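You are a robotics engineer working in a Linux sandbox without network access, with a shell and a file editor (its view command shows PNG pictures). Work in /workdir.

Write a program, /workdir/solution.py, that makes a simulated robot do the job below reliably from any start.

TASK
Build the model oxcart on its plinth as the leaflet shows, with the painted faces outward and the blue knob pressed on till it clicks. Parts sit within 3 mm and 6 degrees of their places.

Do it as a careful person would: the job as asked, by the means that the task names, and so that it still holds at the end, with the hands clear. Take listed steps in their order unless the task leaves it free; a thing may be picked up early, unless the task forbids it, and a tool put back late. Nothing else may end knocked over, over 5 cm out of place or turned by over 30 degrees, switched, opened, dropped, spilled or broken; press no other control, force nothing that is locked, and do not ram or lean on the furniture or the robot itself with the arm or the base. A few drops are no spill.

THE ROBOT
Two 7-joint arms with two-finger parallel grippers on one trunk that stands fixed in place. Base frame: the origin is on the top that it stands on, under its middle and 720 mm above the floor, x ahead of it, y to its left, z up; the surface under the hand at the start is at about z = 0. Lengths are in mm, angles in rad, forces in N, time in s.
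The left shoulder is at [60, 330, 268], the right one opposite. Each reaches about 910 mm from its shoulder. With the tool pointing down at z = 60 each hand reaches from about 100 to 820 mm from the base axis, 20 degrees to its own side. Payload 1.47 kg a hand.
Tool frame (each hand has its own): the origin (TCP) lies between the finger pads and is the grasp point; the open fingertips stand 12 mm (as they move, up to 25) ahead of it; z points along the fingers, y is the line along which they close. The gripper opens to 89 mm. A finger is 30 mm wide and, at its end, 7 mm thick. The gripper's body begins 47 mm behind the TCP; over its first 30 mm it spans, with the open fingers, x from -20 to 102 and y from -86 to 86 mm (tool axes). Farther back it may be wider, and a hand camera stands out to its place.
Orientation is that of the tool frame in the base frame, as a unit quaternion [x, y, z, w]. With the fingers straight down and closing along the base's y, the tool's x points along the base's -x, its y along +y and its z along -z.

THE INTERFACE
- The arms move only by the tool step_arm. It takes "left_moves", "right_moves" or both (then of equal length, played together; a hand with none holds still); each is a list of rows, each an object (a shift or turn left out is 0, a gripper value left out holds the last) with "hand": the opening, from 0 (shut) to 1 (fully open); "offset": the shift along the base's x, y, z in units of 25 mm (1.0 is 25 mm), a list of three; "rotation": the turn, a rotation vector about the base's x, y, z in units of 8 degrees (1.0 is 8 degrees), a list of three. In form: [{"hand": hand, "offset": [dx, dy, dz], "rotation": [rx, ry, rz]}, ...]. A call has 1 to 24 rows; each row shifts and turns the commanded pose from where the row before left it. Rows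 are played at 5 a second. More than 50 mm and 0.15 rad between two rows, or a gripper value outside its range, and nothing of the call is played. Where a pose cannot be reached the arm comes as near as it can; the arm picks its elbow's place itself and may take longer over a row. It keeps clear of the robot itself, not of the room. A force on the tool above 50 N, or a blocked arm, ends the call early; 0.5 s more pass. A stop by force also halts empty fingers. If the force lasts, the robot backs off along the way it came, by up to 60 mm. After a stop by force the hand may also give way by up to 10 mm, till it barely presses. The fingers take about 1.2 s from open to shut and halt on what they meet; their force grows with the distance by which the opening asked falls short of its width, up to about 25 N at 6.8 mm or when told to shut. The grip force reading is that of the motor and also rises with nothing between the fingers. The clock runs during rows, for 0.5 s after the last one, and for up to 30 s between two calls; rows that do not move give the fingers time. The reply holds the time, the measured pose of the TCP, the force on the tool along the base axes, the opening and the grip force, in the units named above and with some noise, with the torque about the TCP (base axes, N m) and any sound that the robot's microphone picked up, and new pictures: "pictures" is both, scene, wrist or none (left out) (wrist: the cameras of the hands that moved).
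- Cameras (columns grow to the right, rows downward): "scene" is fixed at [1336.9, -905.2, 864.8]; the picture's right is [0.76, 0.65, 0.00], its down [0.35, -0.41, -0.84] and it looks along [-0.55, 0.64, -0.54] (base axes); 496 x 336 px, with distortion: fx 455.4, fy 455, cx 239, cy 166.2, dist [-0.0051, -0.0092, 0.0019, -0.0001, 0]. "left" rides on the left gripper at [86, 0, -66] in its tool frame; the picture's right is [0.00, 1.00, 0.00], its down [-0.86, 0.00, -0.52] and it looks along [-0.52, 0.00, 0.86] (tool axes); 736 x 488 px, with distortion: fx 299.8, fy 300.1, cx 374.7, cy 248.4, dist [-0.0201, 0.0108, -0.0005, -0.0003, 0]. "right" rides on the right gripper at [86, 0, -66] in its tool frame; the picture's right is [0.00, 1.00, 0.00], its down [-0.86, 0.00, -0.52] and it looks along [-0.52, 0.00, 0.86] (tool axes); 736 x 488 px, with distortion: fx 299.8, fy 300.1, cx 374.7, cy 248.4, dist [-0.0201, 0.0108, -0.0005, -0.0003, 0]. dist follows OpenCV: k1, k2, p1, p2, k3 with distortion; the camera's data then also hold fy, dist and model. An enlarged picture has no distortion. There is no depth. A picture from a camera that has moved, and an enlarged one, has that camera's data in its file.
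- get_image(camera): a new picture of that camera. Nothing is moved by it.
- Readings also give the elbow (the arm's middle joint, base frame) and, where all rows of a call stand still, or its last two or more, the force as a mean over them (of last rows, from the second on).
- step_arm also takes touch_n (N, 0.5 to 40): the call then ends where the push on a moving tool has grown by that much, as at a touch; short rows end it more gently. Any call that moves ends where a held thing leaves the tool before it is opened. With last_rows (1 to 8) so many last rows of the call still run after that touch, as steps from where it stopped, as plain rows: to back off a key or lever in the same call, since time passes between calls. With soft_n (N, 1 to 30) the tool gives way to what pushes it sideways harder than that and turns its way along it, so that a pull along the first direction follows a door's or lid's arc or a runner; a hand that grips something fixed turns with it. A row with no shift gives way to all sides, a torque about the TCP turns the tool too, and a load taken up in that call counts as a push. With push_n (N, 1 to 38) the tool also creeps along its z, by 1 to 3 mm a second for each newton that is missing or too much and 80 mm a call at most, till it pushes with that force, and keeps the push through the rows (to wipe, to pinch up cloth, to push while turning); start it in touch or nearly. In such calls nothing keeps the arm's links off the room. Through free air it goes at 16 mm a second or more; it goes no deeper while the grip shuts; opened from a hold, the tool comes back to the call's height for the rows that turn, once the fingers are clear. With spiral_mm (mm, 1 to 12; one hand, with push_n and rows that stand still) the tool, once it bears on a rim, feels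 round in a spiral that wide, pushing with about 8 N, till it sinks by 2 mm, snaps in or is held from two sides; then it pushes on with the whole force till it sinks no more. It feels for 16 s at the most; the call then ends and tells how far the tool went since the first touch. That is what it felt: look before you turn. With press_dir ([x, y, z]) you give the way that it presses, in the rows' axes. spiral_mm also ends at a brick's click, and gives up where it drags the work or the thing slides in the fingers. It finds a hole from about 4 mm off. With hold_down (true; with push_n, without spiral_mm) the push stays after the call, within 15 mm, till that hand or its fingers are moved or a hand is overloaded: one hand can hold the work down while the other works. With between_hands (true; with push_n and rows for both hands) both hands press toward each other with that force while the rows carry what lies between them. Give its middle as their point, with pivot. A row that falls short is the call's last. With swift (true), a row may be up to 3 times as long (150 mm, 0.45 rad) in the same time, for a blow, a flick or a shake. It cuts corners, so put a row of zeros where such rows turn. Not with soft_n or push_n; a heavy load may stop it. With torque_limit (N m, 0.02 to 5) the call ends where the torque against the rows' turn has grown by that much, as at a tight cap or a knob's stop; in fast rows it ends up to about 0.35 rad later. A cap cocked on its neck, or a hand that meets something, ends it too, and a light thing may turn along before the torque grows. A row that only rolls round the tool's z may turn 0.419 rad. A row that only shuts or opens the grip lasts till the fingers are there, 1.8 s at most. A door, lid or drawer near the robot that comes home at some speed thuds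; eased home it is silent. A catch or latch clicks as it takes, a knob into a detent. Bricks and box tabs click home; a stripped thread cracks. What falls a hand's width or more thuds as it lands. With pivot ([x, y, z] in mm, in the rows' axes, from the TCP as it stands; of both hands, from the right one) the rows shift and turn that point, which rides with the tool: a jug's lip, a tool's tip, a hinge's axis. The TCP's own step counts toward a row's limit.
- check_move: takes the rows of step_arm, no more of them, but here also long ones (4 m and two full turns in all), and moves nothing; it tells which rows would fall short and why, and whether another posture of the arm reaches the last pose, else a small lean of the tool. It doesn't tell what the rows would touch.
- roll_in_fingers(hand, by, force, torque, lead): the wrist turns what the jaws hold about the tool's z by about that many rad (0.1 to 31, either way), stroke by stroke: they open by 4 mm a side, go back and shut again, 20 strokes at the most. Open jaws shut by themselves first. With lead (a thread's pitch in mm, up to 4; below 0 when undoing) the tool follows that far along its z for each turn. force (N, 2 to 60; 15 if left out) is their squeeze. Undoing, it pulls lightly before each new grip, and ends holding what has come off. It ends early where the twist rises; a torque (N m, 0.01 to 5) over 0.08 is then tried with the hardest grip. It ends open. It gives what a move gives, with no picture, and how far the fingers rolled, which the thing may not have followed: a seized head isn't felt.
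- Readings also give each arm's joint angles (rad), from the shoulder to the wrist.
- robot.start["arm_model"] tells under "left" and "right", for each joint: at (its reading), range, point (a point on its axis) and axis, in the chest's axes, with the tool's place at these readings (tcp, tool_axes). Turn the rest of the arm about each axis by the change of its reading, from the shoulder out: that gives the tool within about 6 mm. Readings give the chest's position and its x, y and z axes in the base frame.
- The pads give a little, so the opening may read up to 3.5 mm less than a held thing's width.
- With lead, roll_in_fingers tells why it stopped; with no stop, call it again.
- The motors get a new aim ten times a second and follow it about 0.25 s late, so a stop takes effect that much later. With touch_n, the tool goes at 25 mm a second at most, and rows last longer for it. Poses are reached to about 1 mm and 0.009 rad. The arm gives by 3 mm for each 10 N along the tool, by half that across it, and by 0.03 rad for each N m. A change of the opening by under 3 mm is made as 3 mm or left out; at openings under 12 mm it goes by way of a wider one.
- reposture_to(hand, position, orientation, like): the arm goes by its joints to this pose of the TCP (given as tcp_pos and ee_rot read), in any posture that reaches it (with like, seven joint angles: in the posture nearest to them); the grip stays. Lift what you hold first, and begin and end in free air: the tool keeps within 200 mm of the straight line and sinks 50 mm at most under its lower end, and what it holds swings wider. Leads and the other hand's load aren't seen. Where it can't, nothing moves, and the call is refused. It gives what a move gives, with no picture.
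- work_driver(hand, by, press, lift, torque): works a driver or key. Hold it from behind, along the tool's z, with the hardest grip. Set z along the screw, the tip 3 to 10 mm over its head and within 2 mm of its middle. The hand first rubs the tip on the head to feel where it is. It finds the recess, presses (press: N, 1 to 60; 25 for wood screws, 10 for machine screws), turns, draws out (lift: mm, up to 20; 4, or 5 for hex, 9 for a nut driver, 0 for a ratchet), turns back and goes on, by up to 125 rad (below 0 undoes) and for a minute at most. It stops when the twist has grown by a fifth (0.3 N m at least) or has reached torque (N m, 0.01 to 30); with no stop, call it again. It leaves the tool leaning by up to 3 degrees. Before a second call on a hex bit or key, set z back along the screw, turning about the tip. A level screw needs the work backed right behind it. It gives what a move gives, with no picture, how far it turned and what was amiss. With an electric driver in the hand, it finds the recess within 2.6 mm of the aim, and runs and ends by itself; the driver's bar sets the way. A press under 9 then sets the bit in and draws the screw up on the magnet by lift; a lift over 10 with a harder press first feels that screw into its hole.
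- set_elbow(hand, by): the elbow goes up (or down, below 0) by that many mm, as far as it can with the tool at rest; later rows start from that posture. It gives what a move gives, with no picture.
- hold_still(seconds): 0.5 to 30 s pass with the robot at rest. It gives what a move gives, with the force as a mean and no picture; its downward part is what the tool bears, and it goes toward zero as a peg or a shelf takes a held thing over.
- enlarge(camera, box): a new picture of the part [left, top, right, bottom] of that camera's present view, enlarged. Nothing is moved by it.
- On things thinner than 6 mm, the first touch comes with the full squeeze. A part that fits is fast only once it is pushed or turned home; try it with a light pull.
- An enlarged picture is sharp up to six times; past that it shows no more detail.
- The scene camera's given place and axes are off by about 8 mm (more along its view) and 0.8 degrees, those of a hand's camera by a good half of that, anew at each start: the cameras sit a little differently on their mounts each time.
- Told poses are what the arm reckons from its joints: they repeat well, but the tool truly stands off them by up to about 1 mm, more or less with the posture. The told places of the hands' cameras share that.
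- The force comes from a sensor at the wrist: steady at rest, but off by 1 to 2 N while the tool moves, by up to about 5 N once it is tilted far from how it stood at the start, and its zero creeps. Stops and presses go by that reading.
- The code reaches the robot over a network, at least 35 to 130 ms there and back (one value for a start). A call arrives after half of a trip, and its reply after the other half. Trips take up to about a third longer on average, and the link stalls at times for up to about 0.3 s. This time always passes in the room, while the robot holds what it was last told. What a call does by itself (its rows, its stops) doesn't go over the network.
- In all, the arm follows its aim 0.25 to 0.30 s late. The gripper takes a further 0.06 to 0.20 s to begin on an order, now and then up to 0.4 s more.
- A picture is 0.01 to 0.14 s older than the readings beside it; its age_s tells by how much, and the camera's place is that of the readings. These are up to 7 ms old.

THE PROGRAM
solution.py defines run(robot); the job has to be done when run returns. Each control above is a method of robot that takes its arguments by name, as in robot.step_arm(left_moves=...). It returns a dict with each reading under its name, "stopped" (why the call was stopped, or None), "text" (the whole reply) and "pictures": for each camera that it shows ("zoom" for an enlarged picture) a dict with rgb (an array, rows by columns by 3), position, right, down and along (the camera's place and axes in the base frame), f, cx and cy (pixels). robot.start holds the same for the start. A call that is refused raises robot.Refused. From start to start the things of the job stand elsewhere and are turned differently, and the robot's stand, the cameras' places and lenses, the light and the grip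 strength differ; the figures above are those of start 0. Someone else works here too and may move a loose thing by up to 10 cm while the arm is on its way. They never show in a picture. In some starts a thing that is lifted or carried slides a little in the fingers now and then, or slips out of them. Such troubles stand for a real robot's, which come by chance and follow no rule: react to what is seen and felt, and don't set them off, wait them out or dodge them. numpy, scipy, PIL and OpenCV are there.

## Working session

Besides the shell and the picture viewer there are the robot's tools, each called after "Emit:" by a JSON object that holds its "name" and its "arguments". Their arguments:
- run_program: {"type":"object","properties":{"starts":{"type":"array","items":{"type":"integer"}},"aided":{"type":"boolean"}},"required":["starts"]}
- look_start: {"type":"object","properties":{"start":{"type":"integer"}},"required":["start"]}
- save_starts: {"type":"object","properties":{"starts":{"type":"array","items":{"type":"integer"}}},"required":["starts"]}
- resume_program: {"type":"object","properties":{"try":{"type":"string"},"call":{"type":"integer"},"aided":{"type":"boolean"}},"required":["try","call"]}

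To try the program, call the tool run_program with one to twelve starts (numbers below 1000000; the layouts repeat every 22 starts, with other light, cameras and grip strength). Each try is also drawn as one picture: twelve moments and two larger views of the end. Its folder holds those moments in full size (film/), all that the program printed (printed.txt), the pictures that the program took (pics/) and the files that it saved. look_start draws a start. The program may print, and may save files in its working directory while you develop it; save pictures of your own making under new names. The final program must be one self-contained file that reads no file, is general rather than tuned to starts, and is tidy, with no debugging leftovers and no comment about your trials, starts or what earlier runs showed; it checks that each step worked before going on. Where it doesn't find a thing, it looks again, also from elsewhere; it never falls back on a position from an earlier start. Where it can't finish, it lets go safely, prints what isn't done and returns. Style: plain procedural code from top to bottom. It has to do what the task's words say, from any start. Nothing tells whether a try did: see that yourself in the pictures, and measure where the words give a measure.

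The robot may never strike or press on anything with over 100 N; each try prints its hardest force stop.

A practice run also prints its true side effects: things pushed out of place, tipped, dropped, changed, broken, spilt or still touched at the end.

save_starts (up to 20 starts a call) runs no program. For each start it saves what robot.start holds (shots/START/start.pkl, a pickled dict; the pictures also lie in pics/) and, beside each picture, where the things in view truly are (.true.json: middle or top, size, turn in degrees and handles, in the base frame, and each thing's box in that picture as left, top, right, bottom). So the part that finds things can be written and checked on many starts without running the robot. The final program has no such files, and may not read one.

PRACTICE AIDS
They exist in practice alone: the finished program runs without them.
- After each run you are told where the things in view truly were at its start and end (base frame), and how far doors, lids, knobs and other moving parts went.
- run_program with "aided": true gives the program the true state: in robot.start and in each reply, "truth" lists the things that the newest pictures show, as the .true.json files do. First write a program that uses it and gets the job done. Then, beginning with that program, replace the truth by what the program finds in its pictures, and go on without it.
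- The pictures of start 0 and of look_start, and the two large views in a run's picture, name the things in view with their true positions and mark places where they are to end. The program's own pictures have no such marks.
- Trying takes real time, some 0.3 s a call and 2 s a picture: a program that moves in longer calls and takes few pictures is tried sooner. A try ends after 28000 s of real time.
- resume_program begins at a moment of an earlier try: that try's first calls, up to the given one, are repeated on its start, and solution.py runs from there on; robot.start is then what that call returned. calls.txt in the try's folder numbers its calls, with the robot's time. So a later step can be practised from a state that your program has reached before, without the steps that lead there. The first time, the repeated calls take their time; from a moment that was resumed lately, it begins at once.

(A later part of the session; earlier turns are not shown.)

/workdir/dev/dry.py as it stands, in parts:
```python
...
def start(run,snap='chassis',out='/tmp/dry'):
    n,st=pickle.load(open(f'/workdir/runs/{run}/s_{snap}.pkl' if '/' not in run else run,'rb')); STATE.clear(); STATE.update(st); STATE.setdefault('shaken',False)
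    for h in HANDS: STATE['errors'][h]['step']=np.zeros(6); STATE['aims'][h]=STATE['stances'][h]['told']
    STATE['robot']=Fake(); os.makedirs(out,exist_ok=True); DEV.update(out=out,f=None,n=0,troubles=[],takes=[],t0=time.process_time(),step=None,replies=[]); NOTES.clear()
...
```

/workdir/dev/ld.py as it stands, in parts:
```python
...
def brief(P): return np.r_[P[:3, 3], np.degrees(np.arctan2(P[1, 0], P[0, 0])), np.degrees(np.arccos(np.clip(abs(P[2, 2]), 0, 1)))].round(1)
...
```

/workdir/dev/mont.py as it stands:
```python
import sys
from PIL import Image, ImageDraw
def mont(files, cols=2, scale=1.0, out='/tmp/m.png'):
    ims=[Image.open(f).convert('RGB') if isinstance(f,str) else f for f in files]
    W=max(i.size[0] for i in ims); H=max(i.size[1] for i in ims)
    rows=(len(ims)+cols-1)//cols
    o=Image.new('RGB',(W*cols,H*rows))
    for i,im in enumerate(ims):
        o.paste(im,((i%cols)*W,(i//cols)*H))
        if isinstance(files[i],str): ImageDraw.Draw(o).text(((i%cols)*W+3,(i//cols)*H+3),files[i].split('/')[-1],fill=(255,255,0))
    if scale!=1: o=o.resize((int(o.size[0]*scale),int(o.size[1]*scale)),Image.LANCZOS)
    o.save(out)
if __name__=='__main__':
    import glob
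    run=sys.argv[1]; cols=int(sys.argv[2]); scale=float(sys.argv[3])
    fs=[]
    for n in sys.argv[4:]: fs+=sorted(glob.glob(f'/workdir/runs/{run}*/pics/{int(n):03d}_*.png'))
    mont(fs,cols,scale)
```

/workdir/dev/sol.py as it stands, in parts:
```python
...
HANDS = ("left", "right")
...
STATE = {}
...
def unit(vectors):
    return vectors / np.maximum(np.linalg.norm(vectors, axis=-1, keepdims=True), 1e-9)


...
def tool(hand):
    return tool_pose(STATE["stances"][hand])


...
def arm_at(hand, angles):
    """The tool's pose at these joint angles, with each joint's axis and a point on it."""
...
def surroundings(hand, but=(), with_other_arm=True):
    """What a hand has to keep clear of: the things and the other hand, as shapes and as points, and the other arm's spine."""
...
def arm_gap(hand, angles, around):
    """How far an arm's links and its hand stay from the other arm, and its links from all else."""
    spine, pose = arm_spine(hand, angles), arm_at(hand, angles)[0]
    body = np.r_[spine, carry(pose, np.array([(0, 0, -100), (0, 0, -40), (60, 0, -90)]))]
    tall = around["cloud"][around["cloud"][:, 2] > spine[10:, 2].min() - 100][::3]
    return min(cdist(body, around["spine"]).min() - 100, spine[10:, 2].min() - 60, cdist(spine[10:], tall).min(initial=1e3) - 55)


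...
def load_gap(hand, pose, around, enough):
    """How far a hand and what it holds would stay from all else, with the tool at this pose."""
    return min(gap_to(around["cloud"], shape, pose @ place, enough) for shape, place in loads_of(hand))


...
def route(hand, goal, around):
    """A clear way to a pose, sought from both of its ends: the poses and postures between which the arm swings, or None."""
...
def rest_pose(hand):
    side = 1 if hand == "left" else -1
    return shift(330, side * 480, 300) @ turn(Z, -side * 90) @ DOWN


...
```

Emit:
{"name": "run_program", "arguments": {"starts": [59,60,61,62,63,64,65,73,74,76,77,79]}}

```text
start 59: the program ran to its end; ended at 1443 s after 834 calls; force stops 0; side effects: none; picture: runs/030_start59/film.png
truly, at the start (base frame, mm): dark plinth middle [485.0, 3.0, 37.0], turned 92.0 degrees; red chassis middle [485.0, -295.0, 40.0], turned 90.0 degrees; painted wheel middle [508.0, -381.0, 63.0], turned 180.0 degrees; brass linchpin middle [692.0, -279.0, 21.0], turned -150.0 degrees; painted wheel middle [508.0, -210.0, 63.0], turned 0.0 degrees; brass linchpin middle [329.0, -134.0, 21.0], turned 86.0 degrees; cart floor middle [437.0, 180.0, 21.0], turned 90.0 degrees; painted cart side middle [440.0, 288.0, 50.0], turned -90.0 degrees; painted cart side middle [440.0, 332.0, 50.0], turned 90.0 degrees; painted end gate middle [405.0, 383.0, 37.0], turned 180.0 degrees; painted end gate middle [505.0, 383.0, 37.0], turned 180.0 degrees; little coffee sack middle [290.0, 335.0, 37.0], turned -108.0 degrees; little coffee sack middle [646.0, 462.0, 37.0], turned 74.0 degrees; yellow tie bar middle [551.0, 205.0, 14.0], turned 90.0 degrees; yellow tie bar middle [680.0, 140.0, 6.0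], turned -88.0 degrees; green yoke middle [611.0, 242.0, 20.0], turned -103.0 degrees
truly, at the end (base frame, mm): dark plinth middle [485.0, 3.0, 37.0], turned 92.0 degrees; red chassis middle [524.0, 2.0, 85.0], turned 91.0 degrees; painted wheel middle [436.0, -66.0, 71.0], turned -179.0 degrees; brass linchpin middle [437.0, -86.0, 80.0], turned 175.0 degrees; painted wheel middle [434.0, 68.0, 72.0], turned 1.0 degrees; brass linchpin middle [434.0, 88.0, 81.0], turned 19.0 degrees; cart floor middle [436.0, 1.0, 88.0], turned 91.0 degrees; painted cart side middle [435.0, 43.0, 123.0], turned 91.0 degrees; painted cart side middle [437.0, -41.0, 123.0], turned -89.0 degrees; painted end gate middle [374.0, 0.0, 122.0], turned 91.0 degrees; painted end gate middle [498.0, 2.0, 122.0], turned -89.0 degrees; little coffee sack middle [408.0, 0.0, 130.0], turned -10.0 degrees; little coffee sack middle [464.0, 2.0, 130.0], turned -137.0 degrees; yellow tie bar middle [498.0, 2.0, 157.0], turned 91.0 degrees; yellow tie bar middle [375.0, 0.0, 157.0], turned -89.0 degrees; green yoke middle [612.0, 4.0, 87.0], turned 91.0 degrees
The oxcart is built and the knob has clicked.
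built 16 calls 834 cpu 274 272:put bar 556:sack did not come between the finger

start 60: the program ran to its end; ended at 1483 s after 877 calls; force stops 0; side effects: none; picture: runs/030_start60/film.png
truly, at the start (base frame, mm): dark plinth middle [480.0, -66.0, 37.0], turned 86.0 degrees; red chassis middle [483.0, -344.0, 40.0], turned 88.0 degrees; painted wheel middle [503.0, -430.0, 63.0], turned 178.0 degrees; brass linchpin middle [622.0, -525.0, 21.0], turned -5.0 degrees; painted wheel middle [508.0, -260.0, 63.0], turned -2.0 degrees; brass linchpin middle [688.0, -317.0, 21.0], turned -30.0 degrees; cart floor middle [437.0, 130.0, 21.0], turned 90.0 degrees; painted cart side middle [440.0, 238.0, 50.0], turned -90.0 degrees; painted cart side middle [440.0, 282.0, 50.0], turned 90.0 degrees; painted end gate middle [405.0, 333.0, 37.0], turned 180.0 degrees; painted end gate middle [505.0, 333.0, 37.0], turned 180.0 degrees; little coffee sack middle [307.0, 411.0, 37.0], turned -179.0 degrees; little coffee sack middle [659.0, 407.0, 37.0], turned -173.0 degrees; yellow tie bar middle [551.0, 155.0, 14.0], turned 90.0 degrees; yellow tie bar middle [592.0, 343.0, 14.0], turned 80.0 degrees; green yoke middle [638.0, 155.0, 20.0], turned 90.0 degrees
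truly, at the end (base frame, mm): dark plinth middle [480.0, -65.0, 37.0], turned 86.0 degrees; red chassis middle [519.0, -68.0, 85.0], turned 86.0 degrees; painted wheel middle [435.0, 5.0, 71.0], turned -4.0 degrees; brass linchpin middle [437.0, 24.0, 80.0], turned 140.0 degrees; painted wheel middle [426.0, -129.0, 71.0], turned 176.0 degrees; brass linchpin middle [425.0, -149.0, 81.0], turned -69.0 degrees; cart floor middle [431.0, -62.0, 88.0], turned 85.0 degrees; painted cart side middle [428.0, -105.0, 123.0], turned -95.0 degrees; painted cart side middle [434.0, -21.0, 123.0], turned 85.0 degrees; painted end gate middle [369.0, -58.0, 122.0], turned 85.0 degrees; painted end gate middle [493.0, -67.0, 122.0], turned 85.0 degrees; little coffee sack middle [403.0, -61.0, 130.0], turned -171.0 degrees; little coffee sack middle [459.0, -65.0, 130.0], turned 111.0 degrees; yellow tie bar middle [369.0, -58.0, 157.0], turned -95.0 degrees; yellow tie bar middle [493.0, -68.0, 157.0], turned 85.0 degrees; green yoke middle [606.0, -74.0, 87.0], turned -94.0 degrees
The oxcart is built and the knob has clicked.
built 16 calls 877 cpu 319 279:put bar 597:sack is not where it was

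start 61: the program ran to its end; ended at 1422 s after 830 calls; force stops 0; side effects: none; picture: runs/030_start61/film.png
truly, at the start (base frame, mm): dark plinth middle [490.0, -15.0, 37.0], turned 90.0 degrees; red chassis middle [482.0, -299.0, 40.0], turned 89.0 degrees; painted wheel middle [503.0, -385.0, 63.0], turned 179.0 degrees; brass linchpin middle [640.0, -426.0, 29.0], turned -31.0 degrees; painted wheel middle [505.0, -214.0, 63.0], turned -1.0 degrees; brass linchpin middle [351.0, -142.0, 21.0], turned -177.0 degrees; cart floor middle [437.0, 180.0, 21.0], turned 90.0 degrees; painted cart side middle [440.0, 288.0, 50.0], turned -90.0 degrees; painted cart side middle [440.0, 332.0, 50.0], turned 90.0 degrees; painted end gate middle [405.0, 383.0, 37.0], turned 180.0 degrees; painted end gate middle [505.0, 383.0, 37.0], turned 180.0 degrees; little coffee sack middle [438.0, 472.0, 37.0], turned -145.0 degrees; little coffee sack middle [637.0, 319.0, 45.0], turned -155.0 degrees; yellow tie bar middle [549.0, 163.0, 14.0], turned -93.0 degrees; yellow tie bar middle [674.0, -21.0, 6.0], turned -79.0 degrees; green yoke middle [655.0, 141.0, 20.0], turned 100.0 degrees
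truly, at the end (base frame, mm): dark plinth middle [484.0, -16.0, 37.0], turned 90.0 degrees; red chassis middle [522.0, -13.0, 85.0], turned 91.0 degrees; painted wheel middle [435.0, -82.0, 71.0], turned -176.0 degrees; brass linchpin middle [432.0, 72.0, 80.0], turned 104.0 degrees; painted wheel middle [432.0, 51.0, 71.0], turned 1.0 degrees; brass linchpin middle [436.0, -102.0, 80.0], turned 7.0 degrees; cart floor middle [434.0, -16.0, 88.0], turned 91.0 degrees; painted cart side middle [434.0, 26.0, 123.0], turned 91.0 degrees; painted cart side middle [436.0, -57.0, 123.0], turned -89.0 degrees; painted end gate middle [373.0, -17.0, 122.0], turned -89.0 degrees; painted end gate middle [496.0, -15.0, 122.0], turned 91.0 degrees; little coffee sack middle [463.0, -15.0, 130.0], turned -164.0 degrees; little coffee sack middle [407.0, -16.0, 130.0], turned 174.0 degrees; yellow tie bar middle [497.0, -14.0, 157.0], turned -89.0 degrees; yellow tie bar middle [373.0, -17.0, 157.0], turned -89.0 degrees; green yoke middle [609.0, -11.0, 87.0], turned 89.0 degrees
The oxcart is built and the knob has clicked.
built 16 calls 830 cpu 255 283:put bar

start 62: the program ran to its end; ended at 1490 s after 861 calls; force stops 0; side effects: none; picture: runs/030_start62/film.png
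truly, at the start (base frame, mm): dark plinth middle [492.0, -24.0, 37.0], turned 90.0 degrees; red chassis middle [484.0, -311.0, 40.0], turned 82.0 degrees; painted wheel middle [494.0, -398.0, 63.0], turned 172.0 degrees; brass linchpin middle [509.0, -184.0, 29.0], turned -99.0 degrees; painted wheel middle [518.0, -229.0, 63.0], turned -8.0 degrees; brass linchpin middle [448.0, -175.0, 29.0], turned 176.0 degrees; cart floor middle [437.0, 180.0, 21.0], turned 90.0 degrees; painted cart side middle [440.0, 288.0, 50.0], turned -90.0 degrees; painted cart side middle [440.0, 332.0, 50.0], turned 90.0 degrees; painted end gate middle [405.0, 383.0, 37.0], turned 180.0 degrees; painted end gate middle [505.0, 383.0, 37.0], turned 180.0 degrees; little coffee sack middle [632.0, 296.0, 45.0], turned 96.0 degrees; little coffee sack middle [636.0, 210.0, 45.0], turned -166.0 degrees; yellow tie bar middle [551.0, 205.0, 14.0], turned 90.0 degrees; yellow tie bar middle [643.0, 133.0, 14.0], turned 153.0 degrees; green yoke middle [489.0, 469.0, 12.0], turned -45.0 degrees
truly, at the end (base frame, mm): dark plinth middle [492.0, -24.0, 37.0], turned 90.0 degrees; red chassis middle [531.0, -25.0, 85.0], turned 90.0 degrees; painted wheel middle [443.0, 44.0, 71.0], turned -173.0 degrees; brass linchpin middle [442.0, -112.0, 81.0], turned -104.0 degrees; painted wheel middle [442.0, -92.0, 72.0], turned -178.0 degrees; brass linchpin middle [442.0, 62.0, 80.0], turned -36.0 degrees; cart floor middle [443.0, -25.0, 88.0], turned 90.0 degrees; painted cart side middle [443.0, 16.0, 123.0], turned 90.0 degrees; painted cart side middle [443.0, -68.0, 123.0], turned -91.0 degrees; painted end gate middle [381.0, -25.0, 122.0], turned 90.0 degrees; painted end gate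 middle [505.0, -26.0, 122.0], turned 90.0 degrees; little coffee sack middle [415.0, -25.0, 130.0], turned 47.0 degrees; little coffee sack middle [471.0, -26.0, 130.0], turned 143.0 degrees; yellow tie bar middle [381.0, -26.0, 157.0], turned -90.0 degrees; yellow tie bar middle [505.0, -26.0, 157.0], turned -90.0 degrees; green yoke middle [619.0, -26.0, 87.0], turned -90.0 degrees
The oxcart is built and the knob has clicked.
built 16 calls 861 cpu 342 282:put bar

start 63: the program ran to its end; ended at 1528 s after 864 calls; force stops 0; side effects: none; picture: runs/030_start63/film.png
truly, at the start (base frame, mm): dark plinth middle [477.0, -12.0, 37.0], turned 94.0 degrees; red chassis middle [480.0, -306.0, 40.0], turned 92.0 degrees; painted wheel middle [506.0, -390.0, 63.0], turned -178.0 degrees; brass linchpin middle [597.0, -148.0, 9.0], turned -18.0 degrees; painted wheel middle [499.0, -219.0, 63.0], turned 2.0 degrees; brass linchpin middle [675.0, 32.0, 21.0], turned -157.0 degrees; cart floor middle [437.0, 180.0, 21.0], turned 90.0 degrees; painted cart side middle [440.0, 288.0, 50.0], turned -90.0 degrees; painted cart side middle [440.0, 332.0, 50.0], turned 90.0 degrees; painted end gate middle [405.0, 383.0, 37.0], turned 180.0 degrees; painted end gate middle [505.0, 383.0, 37.0], turned 180.0 degrees; little coffee sack middle [493.0, 473.0, 37.0], turned -106.0 degrees; little coffee sack middle [587.0, 488.0, 37.0], turned -159.0 degrees; yellow tie bar middle [552.0, 166.0, 14.0], turned 81.0 degrees; yellow tie bar middle [644.0, 222.0, 14.0], turned 77.0 degrees; green yoke middle [697.0, 179.0, 12.0], turned -87.0 degrees
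truly, at the end (base frame, mm): dark plinth middle [477.0, -12.0, 37.0], turned 94.0 degrees; red chassis middle [516.0, -9.0, 85.0], turned 94.0 degrees; painted wheel middle [423.0, 52.0, 71.0], turned 3.0 degrees; brass linchpin middle [433.0, -101.0, 81.0], turned 155.0 degrees; painted wheel middle [432.0, -83.0, 71.0], turned -176.0 degrees; cart floor middle [427.0, -15.0, 88.0], turned 93.0 degrees; painted cart side middle [425.0, 27.0, 123.0], turned 93.0 degrees; painted cart side middle [430.0, -57.0, 123.0], turned -87.0 degrees; painted end gate middle [489.0, -12.0, 122.0], turned -87.0 degrees; painted end gate middle [365.0, -19.0, 122.0], turned -87.0 degrees; little coffee sack middle [455.0, -13.0, 130.0], turned -178.0 degrees; little coffee sack middle [399.0, -17.0, 130.0], turned 6.0 degrees; yellow tie bar middle [490.0, -12.0, 157.0], turned 93.0 degrees; yellow tie bar middle [366.0, -18.0, 157.0], turned -87.0 degrees; green yoke middle [603.0, -4.0, 87.0], turned -87.0 degrees; blue knob middle [603.0, -4.0, 108.0], turned -58.0 degrees
The oxcart is built and the knob has clicked.
built 16 calls 864 cpu 337 297:put bar

start 64: the program ran to its end; ended at 1371 s after 821 calls; force stops 0; side effects: none; picture: runs/030_start64/film.png
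truly, at the start (base frame, mm): dark plinth middle [466.0, -82.0, 37.0], turned 91.0 degrees; red chassis middle [476.0, -352.0, 40.0], turned 88.0 degrees; painted wheel middle [495.0, -438.0, 63.0], turned 178.0 degrees; brass linchpin middle [652.0, -429.0, 21.0], turned 175.0 degrees; painted wheel middle [501.0, -267.0, 63.0], turned -2.0 degrees; brass linchpin middle [682.0, -232.0, 21.0], turned 48.0 degrees; cart floor middle [437.0, 130.0, 21.0], turned 90.0 degrees; painted cart side middle [440.0, 238.0, 50.0], turned -90.0 degrees; painted cart side middle [440.0, 282.0, 50.0], turned 90.0 degrees; painted end gate middle [405.0, 333.0, 37.0], turned -180.0 degrees; painted end gate middle [505.0, 333.0, 37.0], turned -180.0 degrees; little coffee sack middle [621.0, 343.0, 45.0], turned -106.0 degrees; little coffee sack middle [420.0, 424.0, 37.0], turned 103.0 degrees; yellow tie bar middle [559.0, 418.0, 6.0], turned 91.0 degrees; yellow tie bar middle [670.0, -108.0, 6.0], turned 107.0 degrees; green yoke middle [629.0, 193.0, 20.0], turned -61.0 degrees
truly, at the end (base frame, mm): dark plinth middle [466.0, -82.0, 37.0], turned 91.0 degrees; red chassis middle [504.0, -79.0, 85.0], turned 92.0 degrees; painted wheel middle [413.0, -16.0, 71.0], turned 3.0 degrees; brass linchpin middle [412.0, 4.0, 81.0], turned -41.0 degrees; cart floor middle [416.0, -83.0, 88.0], turned 92.0 degrees; painted cart side middle [415.0, -41.0, 123.0], turned 92.0 degrees; painted cart side middle [418.0, -125.0, 123.0], turned -88.0 degrees; painted end gate middle [354.0, -86.0, 122.0], turned -88.0 degrees; painted end gate middle [479.0, -81.0, 122.0], turned 92.0 degrees; little coffee sack middle [388.0, -84.0, 130.0], turned -104.0 degrees; little coffee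 sack middle [445.0, -82.0, 130.0], turned 119.0 degrees; yellow tie bar middle [355.0, -85.0, 157.0], turned 91.0 degrees; yellow tie bar middle [479.0, -81.0, 157.0], turned -88.0 degrees; green yoke middle [592.0, -75.0, 87.0], turned -87.0 degrees; blue knob middle [592.0, -75.0, 108.0], turned -137.0 degrees; corn mill crank middle [490.0, 629.0, 185.0], turned to -0.0 degrees (shut 0.0, open 360.0)
truly, parts that move: corn mill crank turns from 0 (shut) to 360 (open) degrees: -0 at the start, -0 to -0 on the way, -0 at the end
The oxcart is built and the knob has clicked.
built 16 calls 821 cpu 257

start 65: the program ran to its end; ended at 502 s after 302 calls; force stops 0; side effects: none; picture: runs/030_start65/film.png
truly, at the start (base frame, mm): dark plinth middle [455.0, -84.0, 37.0], turned 91.0 degrees; red chassis middle [486.0, -345.0, 40.0], turned 90.0 degrees; painted wheel middle [508.0, -431.0, 63.0], turned -180.0 degrees; brass linchpin middle [700.0, -407.0, 21.0], turned -144.0 degrees; painted wheel middle [508.0, -259.0, 63.0], turned 0.0 degrees; brass linchpin middle [455.0, -491.0, 21.0], turned 41.0 degrees; cart floor middle [423.0, 123.0, 21.0], turned 88.0 degrees; painted cart side middle [430.0, 230.0, 50.0], turned -92.0 degrees; painted cart side middle [431.0, 275.0, 50.0], turned 88.0 degrees; painted end gate middle [398.0, 327.0, 37.0], turned 178.0 degrees; painted end gate middle [498.0, 323.0, 37.0], turned 178.0 degrees; little coffee sack middle [558.0, 258.0, 45.0], turned 88.0 degrees; little coffee sack middle [668.0, 140.0, 41.0], turned -113.0 degrees; yellow tie bar middle [532.0, 115.0, 14.0], turned -97.0 degrees; yellow tie bar middle [681.0, 1.0, 6.0], turned -87.0 degrees; green yoke middle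 [410.0, 417.0, 12.0], turned 33.0 degrees
truly, at the end (base frame, mm): dark plinth middle [455.0, -85.0, 37.0], turned 92.0 degrees; red chassis middle [493.0, -82.0, 85.0], turned 92.0 degrees; painted wheel middle [402.0, -20.0, 71.0], turned 2.0 degrees; painted wheel middle [408.0, -153.0, 71.0], turned -177.0 degrees; brass linchpin middle [409.0, -173.0, 80.0], turned -136.0 degrees; cart floor middle [423.0, 123.0, 21.0], turned 88.0 degrees; painted cart side middle [430.0, 230.0, 50.0], turned -92.0 degrees; painted cart side middle [431.0, 275.0, 50.0], turned 88.0 degrees; painted end gate middle [398.0, 327.0, 37.0], turned 178.0 degrees; painted end gate middle [498.0, 323.0, 37.0], turned 178.0 degrees; little coffee sack middle [558.0, 258.0, 45.0], turned 88.0 degrees; little coffee sack middle [668.0, 140.0, 41.0], turned -113.0 degrees; yellow tie bar middle [532.0, 115.0, 14.0], turned -97.0 degrees; yellow tie bar middle [681.0, 1.0, 6.0], turned -87.0 degrees; green yoke middle [410.0, 417.0, 12.0], turned 33.0 degrees; blue knob middle [451.0, -550.0, 11.0], turned 139.0 degrees
Stopped: reposture_to was refused (it found no way there; nothing moved). Not done: floor, left side, right side, front gate, rear gate, front sack, rear sack, front bar, rear bar, yoke, knob, the knob's click.
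built 5 calls 290 cpu 150 277:sture_to was refused (it found no wa 278:sture_to was refused (it found no wa 279:sture_to was refused (it found no wa 280:sture_to was refused (it found no wa 281:sture_to was refused (it found no wa

start 73: the program ran to its end; ended at 1785 s after 976 calls; force stops 0; side effects: none; picture: runs/030_start73/film.png
truly, at the start (base frame, mm): dark plinth middle [476.0, -11.0, 37.0], turned 84.0 degrees; red chassis middle [490.0, -303.0, 40.0], turned 85.0 degrees; painted wheel middle [504.0, -390.0, 63.0], turned 175.0 degrees; brass linchpin middle [494.0, -150.0, 9.0], turned 169.0 degrees; painted wheel middle [519.0, -220.0, 63.0], turned -5.0 degrees; brass linchpin middle [694.0, -25.0, 21.0], turned -52.0 degrees; cart floor middle [437.0, 180.0, 21.0], turned 90.0 degrees; painted cart side middle [440.0, 288.0, 50.0], turned -90.0 degrees; painted cart side middle [440.0, 332.0, 50.0], turned 90.0 degrees; painted end gate middle [405.0, 383.0, 37.0], turned -180.0 degrees; painted end gate middle [505.0, 383.0, 37.0], turned -180.0 degrees; little coffee sack middle [319.0, 389.0, 37.0], turned -168.0 degrees; little coffee sack middle [685.0, 345.0, 37.0], turned -162.0 degrees; yellow tie bar middle [536.0, 450.0, 6.0], turned -18.0 degrees; yellow tie bar middle [375.0, 462.0, 6.0], turned -166.0 degrees; green yoke middle [640.0, 243.0, 20.0], turned 8.0 degrees
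truly, at the end (base frame, mm): dark plinth middle [476.0, -12.0, 37.0], turned 84.0 degrees; red chassis middle [515.0, -16.0, 85.0], turned 84.0 degrees; painted wheel middle [434.0, 61.0, 71.0], turned -6.0 degrees; brass linchpin middle [436.0, 79.0, 80.0], turned -70.0 degrees; cart floor middle [427.0, -7.0, 88.0], turned 84.0 degrees; painted cart side middle [432.0, 35.0, 123.0], turned 84.0 degrees; painted cart side middle [423.0, -49.0, 123.0], turned -97.0 degrees; painted end gate middle [365.0, -1.0, 122.0], turned 84.0 degrees; painted end gate middle [489.0, -15.0, 122.0], turned -96.0 degrees; little coffee sack middle [399.0, -3.0, 130.0], turned 80.0 degrees; little coffee sack middle [455.0, -11.0, 130.0], turned 131.0 degrees; yellow tie bar middle [366.0, 0.0, 157.0], turned -97.0 degrees; yellow tie bar middle [489.0, -14.0, 157.0], turned 83.0 degrees; green yoke middle [602.0, -25.0, 87.0], turned 84.0 degrees; blue knob middle [602.0, -25.0, 108.0], turned 24.0 degrees; corn mill crank middle [490.0, 679.0, 185.0], turned to -0.0 degrees (shut 0.0, open 360.0)
truly, parts that move: corn mill crank turns from 0 (shut) to 360 (open) degrees: -0 at the start, -0 to -0 on the way, -0 at the end
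The oxcart is built and the knob has clicked.
built 16 calls 976 cpu 512 252:pin cannot be gripped where it lies 300:put pin 306:rip was found in which the pin can b 606:left hand was stopped in row 7 (left 607:gate slipped out of the fingers

start 74: the program ran to its end; ended at 1481 s after 878 calls; force stops 0; side effects: none; picture: runs/030_start74/film.png
truly, at the start (base frame, mm): dark plinth middle [486.0, -81.0, 37.0], turned 90.0 degrees; red chassis middle [467.0, -348.0, 40.0], turned 87.0 degrees; painted wheel middle [485.0, -434.0, 63.0], turned 177.0 degrees; brass linchpin middle [621.0, -240.0, 29.0], turned -67.0 degrees; painted wheel middle [494.0, -263.0, 63.0], turned -3.0 degrees; brass linchpin middle [498.0, -493.0, 21.0], turned 67.0 degrees; cart floor middle [425.0, 112.0, 21.0], turned 89.0 degrees; painted cart side middle [431.0, 220.0, 50.0], turned -91.0 degrees; painted cart side middle [432.0, 264.0, 50.0], turned 89.0 degrees; painted end gate middle [398.0, 316.0, 37.0], turned 179.0 degrees; painted end gate middle [498.0, 314.0, 37.0], turned 179.0 degrees; little coffee sack middle [636.0, 257.0, 45.0], turned -129.0 degrees; little coffee sack middle [656.0, 433.0, 37.0], turned 84.0 degrees; yellow tie bar middle [540.0, 135.0, 14.0], turned 89.0 degrees; yellow tie bar middle [607.0, 130.0, 14.0], turned 63.0 degrees; green yoke middle [457.0, 414.0, 12.0], turned -30.0 degrees
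truly, at the end (base frame, mm): dark plinth middle [486.0, -81.0, 37.0], turned 90.0 degrees; red chassis middle [525.0, -80.0, 85.0], turned 90.0 degrees; painted wheel middle [437.0, -148.0, 71.0], turned -180.0 degrees; brass linchpin middle [438.0, -167.0, 81.0], turned 57.0 degrees; painted wheel middle [436.0, -14.0, 71.0], turned 0.0 degrees; brass linchpin middle [435.0, 6.0, 80.0], turned 95.0 degrees; cart floor middle [437.0, -81.0, 88.0], turned 90.0 degrees; painted cart side middle [437.0, -39.0, 123.0], turned 90.0 degrees; painted cart side middle [437.0, -123.0, 123.0], turned -90.0 degrees; painted end gate middle [375.0, -80.0, 122.0], turned -90.0 degrees; painted end gate middle [499.0, -82.0, 122.0], turned 90.0 degrees; little coffee sack middle [409.0, -81.0, 130.0], turned -152.0 degrees; little coffee sack middle [465.0, -81.0, 130.0], turned -85.0 degrees; yellow tie bar middle [499.0, -81.0, 157.0], turned 90.0 degrees; yellow tie bar middle [376.0, -81.0, 157.0], turned -90.0 degrees; green yoke middle [613.0, -79.0, 87.0], turned 90.0 degrees
The oxcart is built and the knob has clicked.
built 16 calls 878 cpu 255 291:put bar 496:front gate does not sit in its place

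start 76: the program ran to its end; ended at 1708 s after 971 calls; force stops 0; side effects: none; picture: runs/030_start76/film.png
truly, at the start (base frame, mm): dark plinth middle [477.0, -85.0, 37.0], turned 91.0 degrees; red chassis middle [489.0, -353.0, 40.0], turned 87.0 degrees; painted wheel middle [506.0, -440.0, 63.0], turned 177.0 degrees; brass linchpin middle [651.0, -90.0, 21.0], turned -96.0 degrees; painted wheel middle [516.0, -269.0, 63.0], turned -3.0 degrees; brass linchpin middle [679.0, -171.0, 21.0], turned 109.0 degrees; cart floor middle [437.0, 130.0, 21.0], turned 90.0 degrees; painted cart side middle [440.0, 238.0, 50.0], turned -90.0 degrees; painted cart side middle [440.0, 282.0, 50.0], turned 90.0 degrees; painted end gate middle [405.0, 333.0, 37.0], turned 180.0 degrees; painted end gate middle [505.0, 333.0, 37.0], turned 180.0 degrees; little coffee sack middle [455.0, 433.0, 37.0], turned -57.0 degrees; little coffee sack middle [651.0, 155.0, 45.0], turned -14.0 degrees; yellow tie bar middle [551.0, 155.0, 14.0], turned 90.0 degrees; yellow tie bar middle [646.0, 61.0, 6.0], turned -178.0 degrees; green yoke middle [589.0, 437.0, 12.0], turned 171.0 degrees
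truly, at the end (base frame, mm): dark plinth middle [476.0, -85.0, 37.0], turned 91.0 degrees; red chassis middle [515.0, -84.0, 85.0], turned 91.0 degrees; painted wheel middle [425.0, -19.0, 71.0], turned 1.0 degrees; brass linchpin middle [424.0, 1.0, 81.0], turned 48.0 degrees; painted wheel middle [428.0, -152.0, 71.0], turned 1.0 degrees; brass linchpin middle [429.0, -174.0, 80.0], turned 79.0 degrees; cart floor middle [427.0, -87.0, 88.0], turned 91.0 degrees; painted cart side middle [426.0, -45.0, 123.0], turned 91.0 degrees; painted cart side middle [428.0, -129.0, 123.0], turned -89.0 degrees; painted end gate middle [490.0, -85.0, 122.0], turned -89.0 degrees; painted end gate middle [365.0, -88.0, 122.0], turned -89.0 degrees; little coffee sack middle [455.0, -87.0, 130.0], turned 175.0 degrees; little coffee sack middle [399.0, -86.0, 130.0], turned -70.0 degrees; yellow tie bar middle [490.0, -86.0, 157.0], turned -89.0 degrees; yellow tie bar middle [366.0, -89.0, 157.0], turned -89.0 degrees; green yoke middle [603.0, -82.0, 87.0], turned -88.0 degrees
The oxcart is built and the knob has clicked.
built 16 calls 971 cpu 369 114:chassis does not sit in its place 323:put bar 463:left hand was stopped in row 7 (left 464:side slipped out of the fingers

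start 77: the program ran to its end; ended at 1469 s after 845 calls; force stops 0; side effects: none; picture: runs/030_start77/film.png
truly, at the start (base frame, mm): dark plinth middle [476.0, -54.0, 37.0], turned 85.0 degrees; red chassis middle [485.0, -345.0, 40.0], turned 90.0 degrees; painted wheel middle [508.0, -431.0, 63.0], turned 180.0 degrees; brass linchpin middle [661.0, -500.0, 21.0], turned 29.0 degrees; painted wheel middle [508.0, -260.0, 63.0], turned 0.0 degrees; brass linchpin middle [470.0, -503.0, 21.0], turned 50.0 degrees; cart floor middle [437.0, 130.0, 21.0], turned 90.0 degrees; painted cart side middle [440.0, 238.0, 50.0], turned -90.0 degrees; painted cart side middle [440.0, 282.0, 50.0], turned 90.0 degrees; painted end gate middle [405.0, 333.0, 37.0], turned 180.0 degrees; painted end gate middle [505.0, 333.0, 37.0], turned 180.0 degrees; little coffee sack middle [306.0, 285.0, 37.0], turned 176.0 degrees; little coffee sack middle [651.0, 424.0, 37.0], turned -54.0 degrees; yellow tie bar middle [350.0, 412.0, 6.0], turned -34.0 degrees; yellow tie bar middle [506.0, 427.0, 6.0], turned -30.0 degrees; green yoke middle [640.0, 121.0, 20.0], turned -150.0 degrees
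truly, at the end (base frame, mm): dark plinth middle [476.0, -55.0, 37.0], turned 85.0 degrees; red chassis middle [515.0, -56.0, 85.0], turned 86.0 degrees; painted wheel middle [422.0, -116.0, 71.0], turned 176.0 degrees; brass linchpin middle [421.0, -137.0, 81.0], turned 43.0 degrees; cart floor middle [427.0, -51.0, 88.0], turned 86.0 degrees; painted cart side middle [430.0, -9.0, 123.0], turned 86.0 degrees; painted cart side middle [423.0, -92.0, 123.0], turned -94.0 degrees; painted end gate middle [488.0, -55.0, 122.0], turned 86.0 degrees; painted end gate middle [365.0, -46.0, 122.0], turned -94.0 degrees; little coffee sack middle [399.0, -48.0, 130.0], turned -98.0 degrees; little coffee sack middle [455.0, -53.0, 130.0], turned 23.0 degrees; yellow tie bar middle [488.0, -56.0, 157.0], turned 86.0 degrees; yellow tie bar middle [365.0, -47.0, 157.0], turned -95.0 degrees; green yoke middle [602.0, -62.0, 87.0], turned 86.0 degrees; blue knob middle [602.0, -62.0, 108.0], turned -100.0 degrees; corn mill crank middle [490.0, 629.0, 185.0], turned to -0.0 degrees (shut 0.0, open 360.0)
truly, parts that move: corn mill crank turns from 0 (shut) to 360 (open) degrees: -0 at the start, -0 to -0 on the way, -0 at the end
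The oxcart is built and the knob has clicked.
built 16 calls 845 cpu 308

start 79: the program ran to its end; ended at 1571 s after 868 calls; force stops 0; side effects: none; picture: runs/030_start79/film.png
truly, at the start (base frame, mm): dark plinth middle [468.0, -18.0, 37.0], turned -89.0 degrees; red chassis middle [476.0, -312.0, 40.0], turned 84.0 degrees; painted wheel middle [490.0, -399.0, 63.0], turned 174.0 degrees; brass linchpin middle [613.0, -324.0, 29.0], turned -31.0 degrees; painted wheel middle [507.0, -229.0, 63.0], turned -6.0 degrees; brass linchpin middle [668.0, -128.0, 21.0], turned -9.0 degrees; cart floor middle [443.0, 178.0, 21.0], turned 90.0 degrees; painted cart side middle [447.0, 285.0, 50.0], turned -90.0 degrees; painted cart side middle [447.0, 330.0, 50.0], turned 90.0 degrees; painted end gate middle [413.0, 381.0, 37.0], turned 180.0 degrees; painted end gate middle [513.0, 380.0, 37.0], turned 180.0 degrees; little coffee sack middle [564.0, 481.0, 37.0], turned 61.0 degrees; little coffee sack middle [639.0, 234.0, 45.0], turned -89.0 degrees; yellow tie bar middle [580.0, 178.0, 14.0], turned 97.0 degrees; yellow tie bar middle [461.0, 469.0, 6.0], turned 53.0 degrees; green yoke middle [668.0, 13.0, 12.0], turned 109.0 degrees
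truly, at the end (base frame, mm): dark plinth middle [468.0, -18.0, 37.0], turned -89.0 degrees; red chassis middle [430.0, -19.0, 85.0], turned -89.0 degrees; painted wheel middle [519.0, -84.0, 71.0], turned -180.0 degrees; brass linchpin middle [520.0, -104.0, 80.0], turned -82.0 degrees; painted wheel middle [518.0, 50.0, 71.0], turned 1.0 degrees; brass linchpin middle [518.0, 70.0, 80.0], turned 139.0 degrees; cart floor middle [518.0, -18.0, 88.0], turned 91.0 degrees; painted cart side middle [518.0, 24.0, 123.0], turned 91.0 degrees; painted cart side middle [519.0, -60.0, 123.0], turned -89.0 degrees; painted end gate middle [456.0, -18.0, 122.0], turned -89.0 degrees; painted end gate middle [580.0, -17.0, 122.0], turned 91.0 degrees; little coffee sack middle [547.0, -17.0, 130.0], turned -152.0 degrees; little coffee sack middle [490.0, -18.0, 130.0], turned -121.0 degrees; yellow tie bar middle [580.0, -17.0, 157.0], turned 91.0 degrees; yellow tie bar middle [457.0, -19.0, 157.0], turned -89.0 degrees; green yoke middle [343.0, -20.0, 87.0], turned 91.0 degrees
The oxcart is built and the knob has clicked.
built 16 calls 868 cpu 489 769:put knob 776:rip was found in which the knob can
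```

```bash
cd /workdir/dev; ./ev 030_start65 60; ./lg 030_start65 262 290 200 | head -70
```

```text
== chassis call 50 cpu 105
 take chassis right [396.6 -345.5 26.5 0 0.2] tool [438.6 -345.5 41.4 0 0.2] cost 0.00 open 34 cpu 106
 confirm chassis [0.12 -0.26 -0.49 0.07 0.23 -0.01] [0.1 -0.22 -0.41 0.07 0.23 -0.01] [0.98 0.83 817]
== left wheel call 91 cpu 109
 take wheel right [507.9 -430.2 63.1 -179.7 0.1] tool [507.9 -430.1 106 0.3 0.1] cost 0.08 open 29.4 cpu 110
 confirm left wheel [0.11 -0.27 -0.58 -0.29 0 -0.17] [0.12 -0.24 -0.39 -0.29 0 -0.14] [0.84 0.65 425]
== right wheel call 139 cpu 115
 take wheel right [507.5 -259.9 62.6 0.3 0.7] tool [507.6 -259.3 105.5 0.3 0.7] cost 0.28 open 29.4 cpu 115
 confirm right wheel [0.25 -0.69 -0.81 -0.17 0 0.06] [0.24 -0.61 -0.7 -0.16 -0 0.09] [0.95 0.82 507]
== left pin call 185 cpu 118
 take pin right [700.5 -408 0 -92.8 0.8] tool [702.7 -419.1 48.6 102.2 14.3] cost 2.23 open 30.8 cpu 124
 confirm left pin [-0.45 0.81 0.59 0.55 2.3 -0.01] [0.09 0 0.07 -0.02 0.68 0] [0.87 0.66 68]
== right pin call 232 cpu 127
 take pin right [454.7 -491.7 0.1 -164.8 0.1] tool [454.7 -479.9 48.6 -89.8 14.9] cost 2.15 open 30.8 cpu 131
 confirm right pin [-0.14 -0.48 -0.08 -0.16 2.62 -0] [0.12 -0.12 0.06 0.2 0.92 -0] [0.9 0.65 78]
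== floor call 277 cpu 135
 take bar left [531.6 115 7.8 -6.5 1.9] tool [530.7 115.1 36 83.5 1.9] cost 1.53 open 28 cpu 136
 TROUBLE 277 reposture_to was refused (it found no way there; nothing moved)
== floor call 278 cpu 136
 take bar left [531.6 115 7.8 -6.5 1.9] tool [530.7 115.1 36 83.5 1.9] cost 1.53 open 28 cpu 137
 TROUBLE 278 reposture_to was refused (it found no way there; nothing moved)
== floor call 279 cpu 137
 take bar left [531.6 115 7.8 -6.5 1.9] tool [530.7 115.1 36 83.5 1.9] cost 1.53 open 28 cpu 139
 TROUBLE 279 reposture_to was refused (it found no way there; nothing moved)
== floor call 280 cpu 139
 take bar left [531.6 115 7.8 -6.5 1.9] tool [530.7 115.1 36 83.5 1.9] cost 1.53 open 28 cpu 140
 TROUBLE 280 reposture_to was refused (it found no way there; nothing moved)
== floor call 281 cpu 140
 take bar left [531.6 115 7.8 -6.5 1.9] tool [530.7 115.1 36 83.5 1.9] cost 1.53 open 28 cpu 141
 TROUBLE 281 reposture_to was refused (it found no way there; nothing moved)
== floor call 282 cpu 141
 take bar left [531.6 115 7.8 -6.5 1.9] tool [530.7 115.1 36 83.5 1.9] cost 1.53 open 28 cpu 142
 TROUBLE 282 reposture_to was refused (it found no way there; nothing moved)
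== floor call 283 cpu 142
 take bar left [531.6 115 7.8 -6.5 1.9] tool [530.7 115.1 36 83.5 1.9] cost 1.53 open 28 cpu 144
 TROUBLE 283 reposture_to was refused (it found no way there; nothing moved)
== floor call 284 cpu 144
 take bar left [531.6 115 7.8 -6.5 1.9] tool [530.7 115.1 36 83.5 1.9] cost 1.53 open 28 cpu 145
 TROUBLE 284 reposture_to was refused (it found no way there; nothing moved)
== floor call 285 cpu 145
 take bar left [531.6 115 7.8 -6.5 1.9] tool [530.7 115.1 36 83.5 1.9] cost 1.53 open 28 cpu 146
 TROUBLE 285 reposture_to was refused (it found no way there; nothing moved)
== floor call 286 cpu 146
 take bar left [531.6 115 7.8 -6.5 1.9] tool [530.7 115.1 36 83.5 1.9] cost 1.53 open 28 cpu 147
 TROUBLE 286 reposture_to was refused (it found no way there; nothing moved)
== floor call 287 cpu 147
 take bar left [531.6 115 7.8 -6.5 1.9] tool [530.7 115.1 36 83.5 1.9] cost 1.53 open 28 cpu 148
 TROUBLE 287 reposture_to was refused (it found no way there; nothing moved)
== floor call 288 cpu 148
 take bar left [531.6 115 7.8 -6.5 1.9] tool [530.7 115.1 36 83.5 1.9] cost 1.53 open 28 cpu 150
 TROUBLE 288 reposture_to was refused (it found no way there; nothing moved)
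 263 step1 t12 r[408.2 -183.1 130.3 92.3 15.5] w12.8 F[-0.2 -0.2 -0.4] 
 265 step1 t12 r[409.4 -183.9 130.9 92.3 15.5] w12.8 F[-0.2 -0.2 -0.5] 
 before [-0.9 1.6 -0 0.2 0.2 0]
 267 step16 t4 r[409.6 -184.1 107.8 92.3 15.5] w12.8 F[0.2 -0.7 1.3] 
 after [-1.1 1.5 -0 0.2 0.2 0] left -0.7
 269 step1 r[409.5 -184.2 106.6 92.3 15.1] w30.4 F[0 -0.2 0] 
 271 step6 t12 r[409.8 -198.3 160.2 92.3 15.1] w30.4 F[-0.2 -0.3 -0.5] 
 272 step1 r[409.8 -198.3 160.1 92.3 15.1] w60.4 F[-0.1 -0.2 -0.5] 
 fit [275, 277] plinth[0.2 -0 0 0 -0 0][0.93 0.71 231] pin[-0.2 -0.2 0.6 0.3 2.4 0][0.94 0.64 79]
 confirm right pin [-0.14 -0.48 -0.08 -0.16 2.62 -0] [0.12 -0.12 0.06 0.2 0.92 -0] [0.9 0.65 78]
== floor call 277 cpu 135
 take bar left [531.6 115 7.8 -6.5 1.9] tool [530.7 115.1 36 83.5 1.9] cost 1.53 open 28 cpu 136
 TROUBLE 277 reposture_to was refused (it found no way there; nothing moved)
== floor call 278 cpu 136
 take bar left [531.6 115 7.8 -6.5 1.9] tool [530.7 115.1 36 83.5 1.9] cost 1.53 open 28 cpu 137
 TROUBLE 278 reposture_to was refused (it found no way there; nothing moved)
== floor call 279 cpu 137
 take bar left [531.6 115 7.8 -6.5 1.9] tool [530.7 115.1 36 83.5 1.9] cost 1.53 open 28 cpu 139
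 TROUBLE 279 reposture_to was refused (it found no way there; nothing moved)
== floor call 280 cpu 139
 take bar left [531.6 115 7.8 -6.5 1.9] tool [530.7 115.1 36 83.5 1.9] cost 1.53 open 28 cpu 140
 TROUBLE 280 reposture_to was refused (it found no way there; nothing moved)
== floor call 281 cpu 140
 take bar left [531.6 115 7.8 -6.5 1.9] tool [530.7 115.1 36 83.5 1.9] cost 1.53 open 28 cpu 141
 TROUBLE 281 reposture_to was refused (it found no way there; nothing moved)
== floor call 282 cpu 141
 take bar left [531.6 115 7.8 -6.5 1.9] tool [530.7 115.1 36 83.5 1.9] cost 1.53 open 28 cpu 142
 TROUBLE 282 reposture_to was refused (it found no way there; nothing moved)
== floor call 283 cpu 142
 take bar left [531.6 115 7.8 -6.5 1.9] tool [530.7 115.1 36 83.5 1.9] cost 1.53 open 28 cpu 144
 TROUBLE 283 reposture_to was refused (it found no way there; nothing moved)
== floor call 284 cpu 144
 take bar left [531.6 115 7.8 -6.5 1.9] tool [530.7 115.1 36 83.5 1.9] cost 1.53 open 28 cpu 145
 TROUBLE 284 reposture_to was refused (it found no way there; nothing moved)
== floor call 285 cpu 145
 take bar left [531.6 115 7.8 -6.5 1.9] tool [530.7 115.1 36 83.5 1.9] cost 1.53 open 28 cpu 146
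 TROUBLE 285 reposture_to was refused (it found no way there; nothing moved)
== floor call 286 cpu 146
 take bar left [531.6 115 7.8 -6.5 1.9] tool [530.7 115.1 36 83.5 1.9] cost 1.53 open 28 cpu 147
 TROUBLE 286 reposture_to was refused (it found no way there; nothing moved)
== floor call 287 cpu 147
 take bar left [531.6 115 7.8 -6.5 1.9] tool [530.7 115.1 36 83.5 1.9] cost 1.53 open 28 cpu 148
 TROUBLE 287 reposture_to was refused (it found no way there; nothing moved)
== floor call 288 cpu 148
 take bar left [531.6 115 7.8 -6.5 1.9] tool [530.7 115.1 36 83.5 1.9] cost 1.53 open 28 cpu 150
 TROUBLE 288 reposture_to was refused (it found no way there; nothing moved)
 289 repo l[329.9 480.6 300.2 -90 0.2] w88.8 F[0.1 -0.3 0.3] 
 290 repo r[330 -480.3 300.4 90.2 0.2] w60.4 F[0 -0.4 -0.1] 
```

View /workdir/runs/030_start62/film.png

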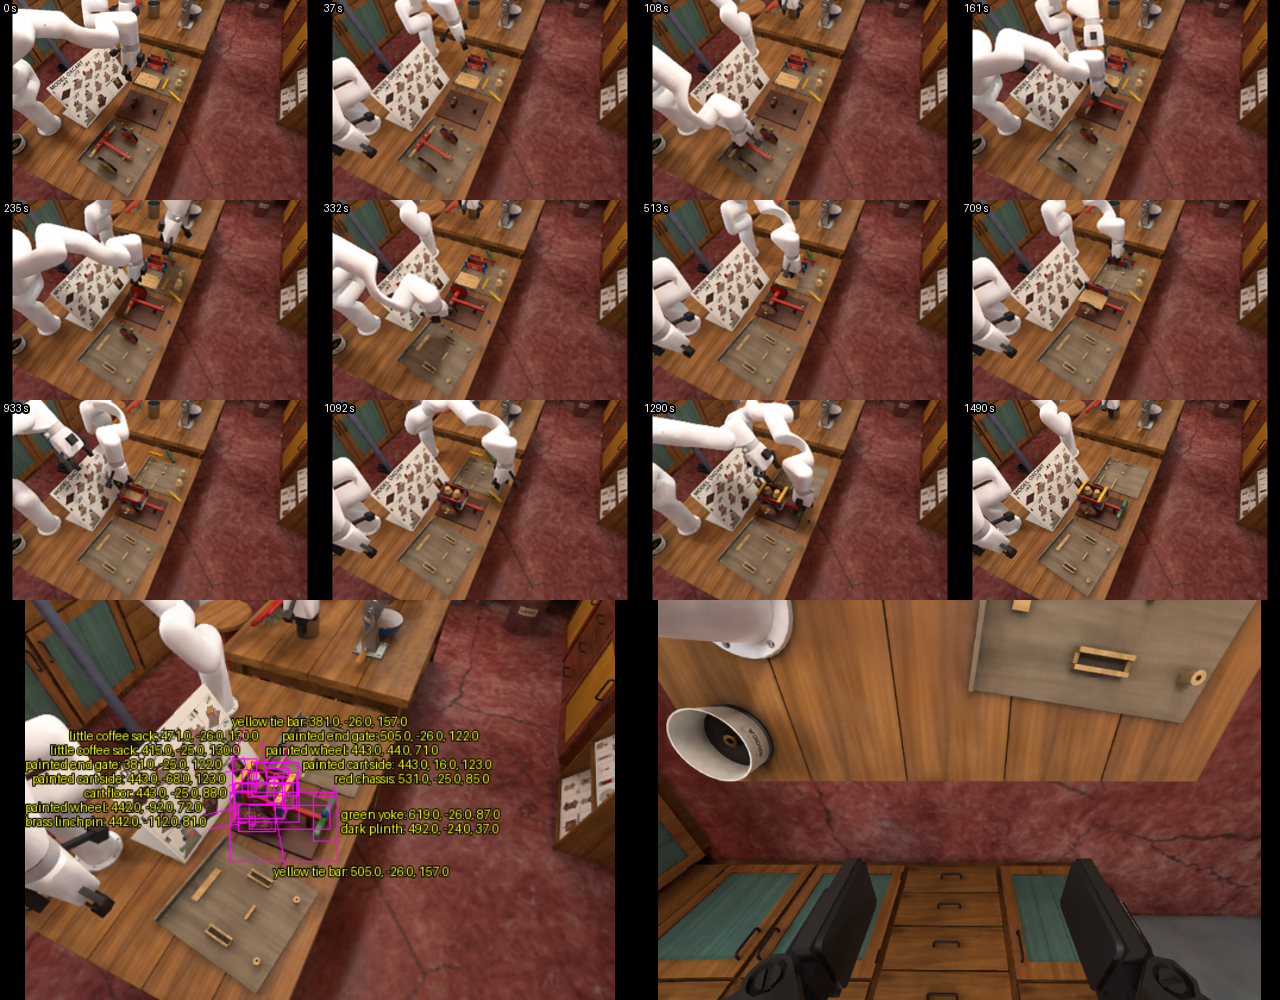

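```bash
cd /workdir/dev; sed -n '275,283p' ../runs/030_start65/calls.txt | cut -c1-400; cat ld.py; cat > /tmp/q.py <<'E'
from dry import *
start('030_start65','t277',out='/tmp/x65')
for h in HANDS: print(h,brief(tool(h)),STATE['stances'][h]['angles'].round(2),STATE['stances'][h]['width'])
ar=surroundings('right')
st=route('right',rest_pose('right'),ar)
for p,a in st: print(brief(p),a.round(2))
for (p,a),(p2,a2) in zip(st,st[1:]):
    for s in np.linspace(0,1,11):
        q=a+s*(a2-a); P=arm_at('right',q)[0]
        u=unit((p2-p)[:3,3]); d=(P-p)[:3,3]
        print(brief(P),'arm gap %.0f'%arm_gap('right',q,ar),'load %.0f'%load_gap('right',P,ar,100),'off line %.0f'%np.linalg.norm(d-(d@u)*u))
E
PYTHONPATH=. ./py /tmp/q.py; grep -l "refused" ../runs/0[2-3]*/log.txt | head; grep -c "refused" ../runs/0[2-3]*/log.txt | grep -v ':0'
```

```text
275 456.7 s get_image
276 457.8 s hold_still
277 457.9 s enlarge
278 462.0 s hold_still
279 465.3 s hold_still
280 468.6 s hold_still
281 472.0 s hold_still
282 475.2 s hold_still
283 478.6 s hold_still
import pickle,glob,numpy as np,sol
from sol import *
np.set_printoptions(precision=2,suppress=True,linewidth=200)
def load(run,name):
    n,st=pickle.load(open(glob.glob(f'/workdir/runs/{run}/s_{name}.pkl')[0],'rb')); STATE.update(st); return n
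def brief(P): return np.r_[P[:3, 3], np.degrees(np.arctan2(P[1, 0], P[0, 0])), np.degrees(np.arccos(np.clip(abs(P[2, 2]), 0, 1)))].round(1)
def put(hand,pose,width=None):
    s=STATE['stances'][hand]; STATE['stances'][hand]=dict(s,told=pose,angles=angles_for(hand,pose),width=s['width'] if width is None else width); STATE['aims'][hand]=pose
../runs/020_start4/log.txt
../runs/024_start18/log.txt
../runs/029_start15/log.txt
../runs/030_start65/log.txt
../runs/020_start4/log.txt:1
../runs/024_start18/log.txt:1
../runs/029_start15/log.txt:1
../runs/030_start65/log.txt:12Traceback (most recent call last):
  File "/tmp/q.py", line 1, in <module>
    from dry import *
  File "/workdir/dev/dry.py", line 3, in <module>
    import soldev as S
  File "/workdir/dev/soldev.py", line 10, in <module>
    import cv2
ModuleNotFoundError: No module named 'cv2'
```

```bash
cd /workdir/dev; cat om.py; for s in 62 76; do grep -n "fit \[" ../runs/030_start$s/log.txt | tail -1 | cut -c1-80; done
```

```text
import sys,glob
from mont import mont
fs=[f for n in sys.argv[4:] for f in glob.glob(f'/workdir/runs/{sys.argv[1]}/o{int(n):04d}.jpg')] if sys.argv[1]!='t' else [f'/tmp/rp/o{int(n):04d}.jpg' for n in sys.argv[4:]]
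from PIL import Image
mont([Image.open(f) for f in fs],int(sys.argv[2]),float(sys.argv[3]))
887:  fit [851, 854, 857, 860] plinth[ 0.4  0.6 -0.   0.2  0.   0.1][  0.95   0.
1001:  fit [961, 964, 967, 970] plinth[ 0.2 -0.1 -0.  -0.1 -0.1  0. ][  0.93   0
```

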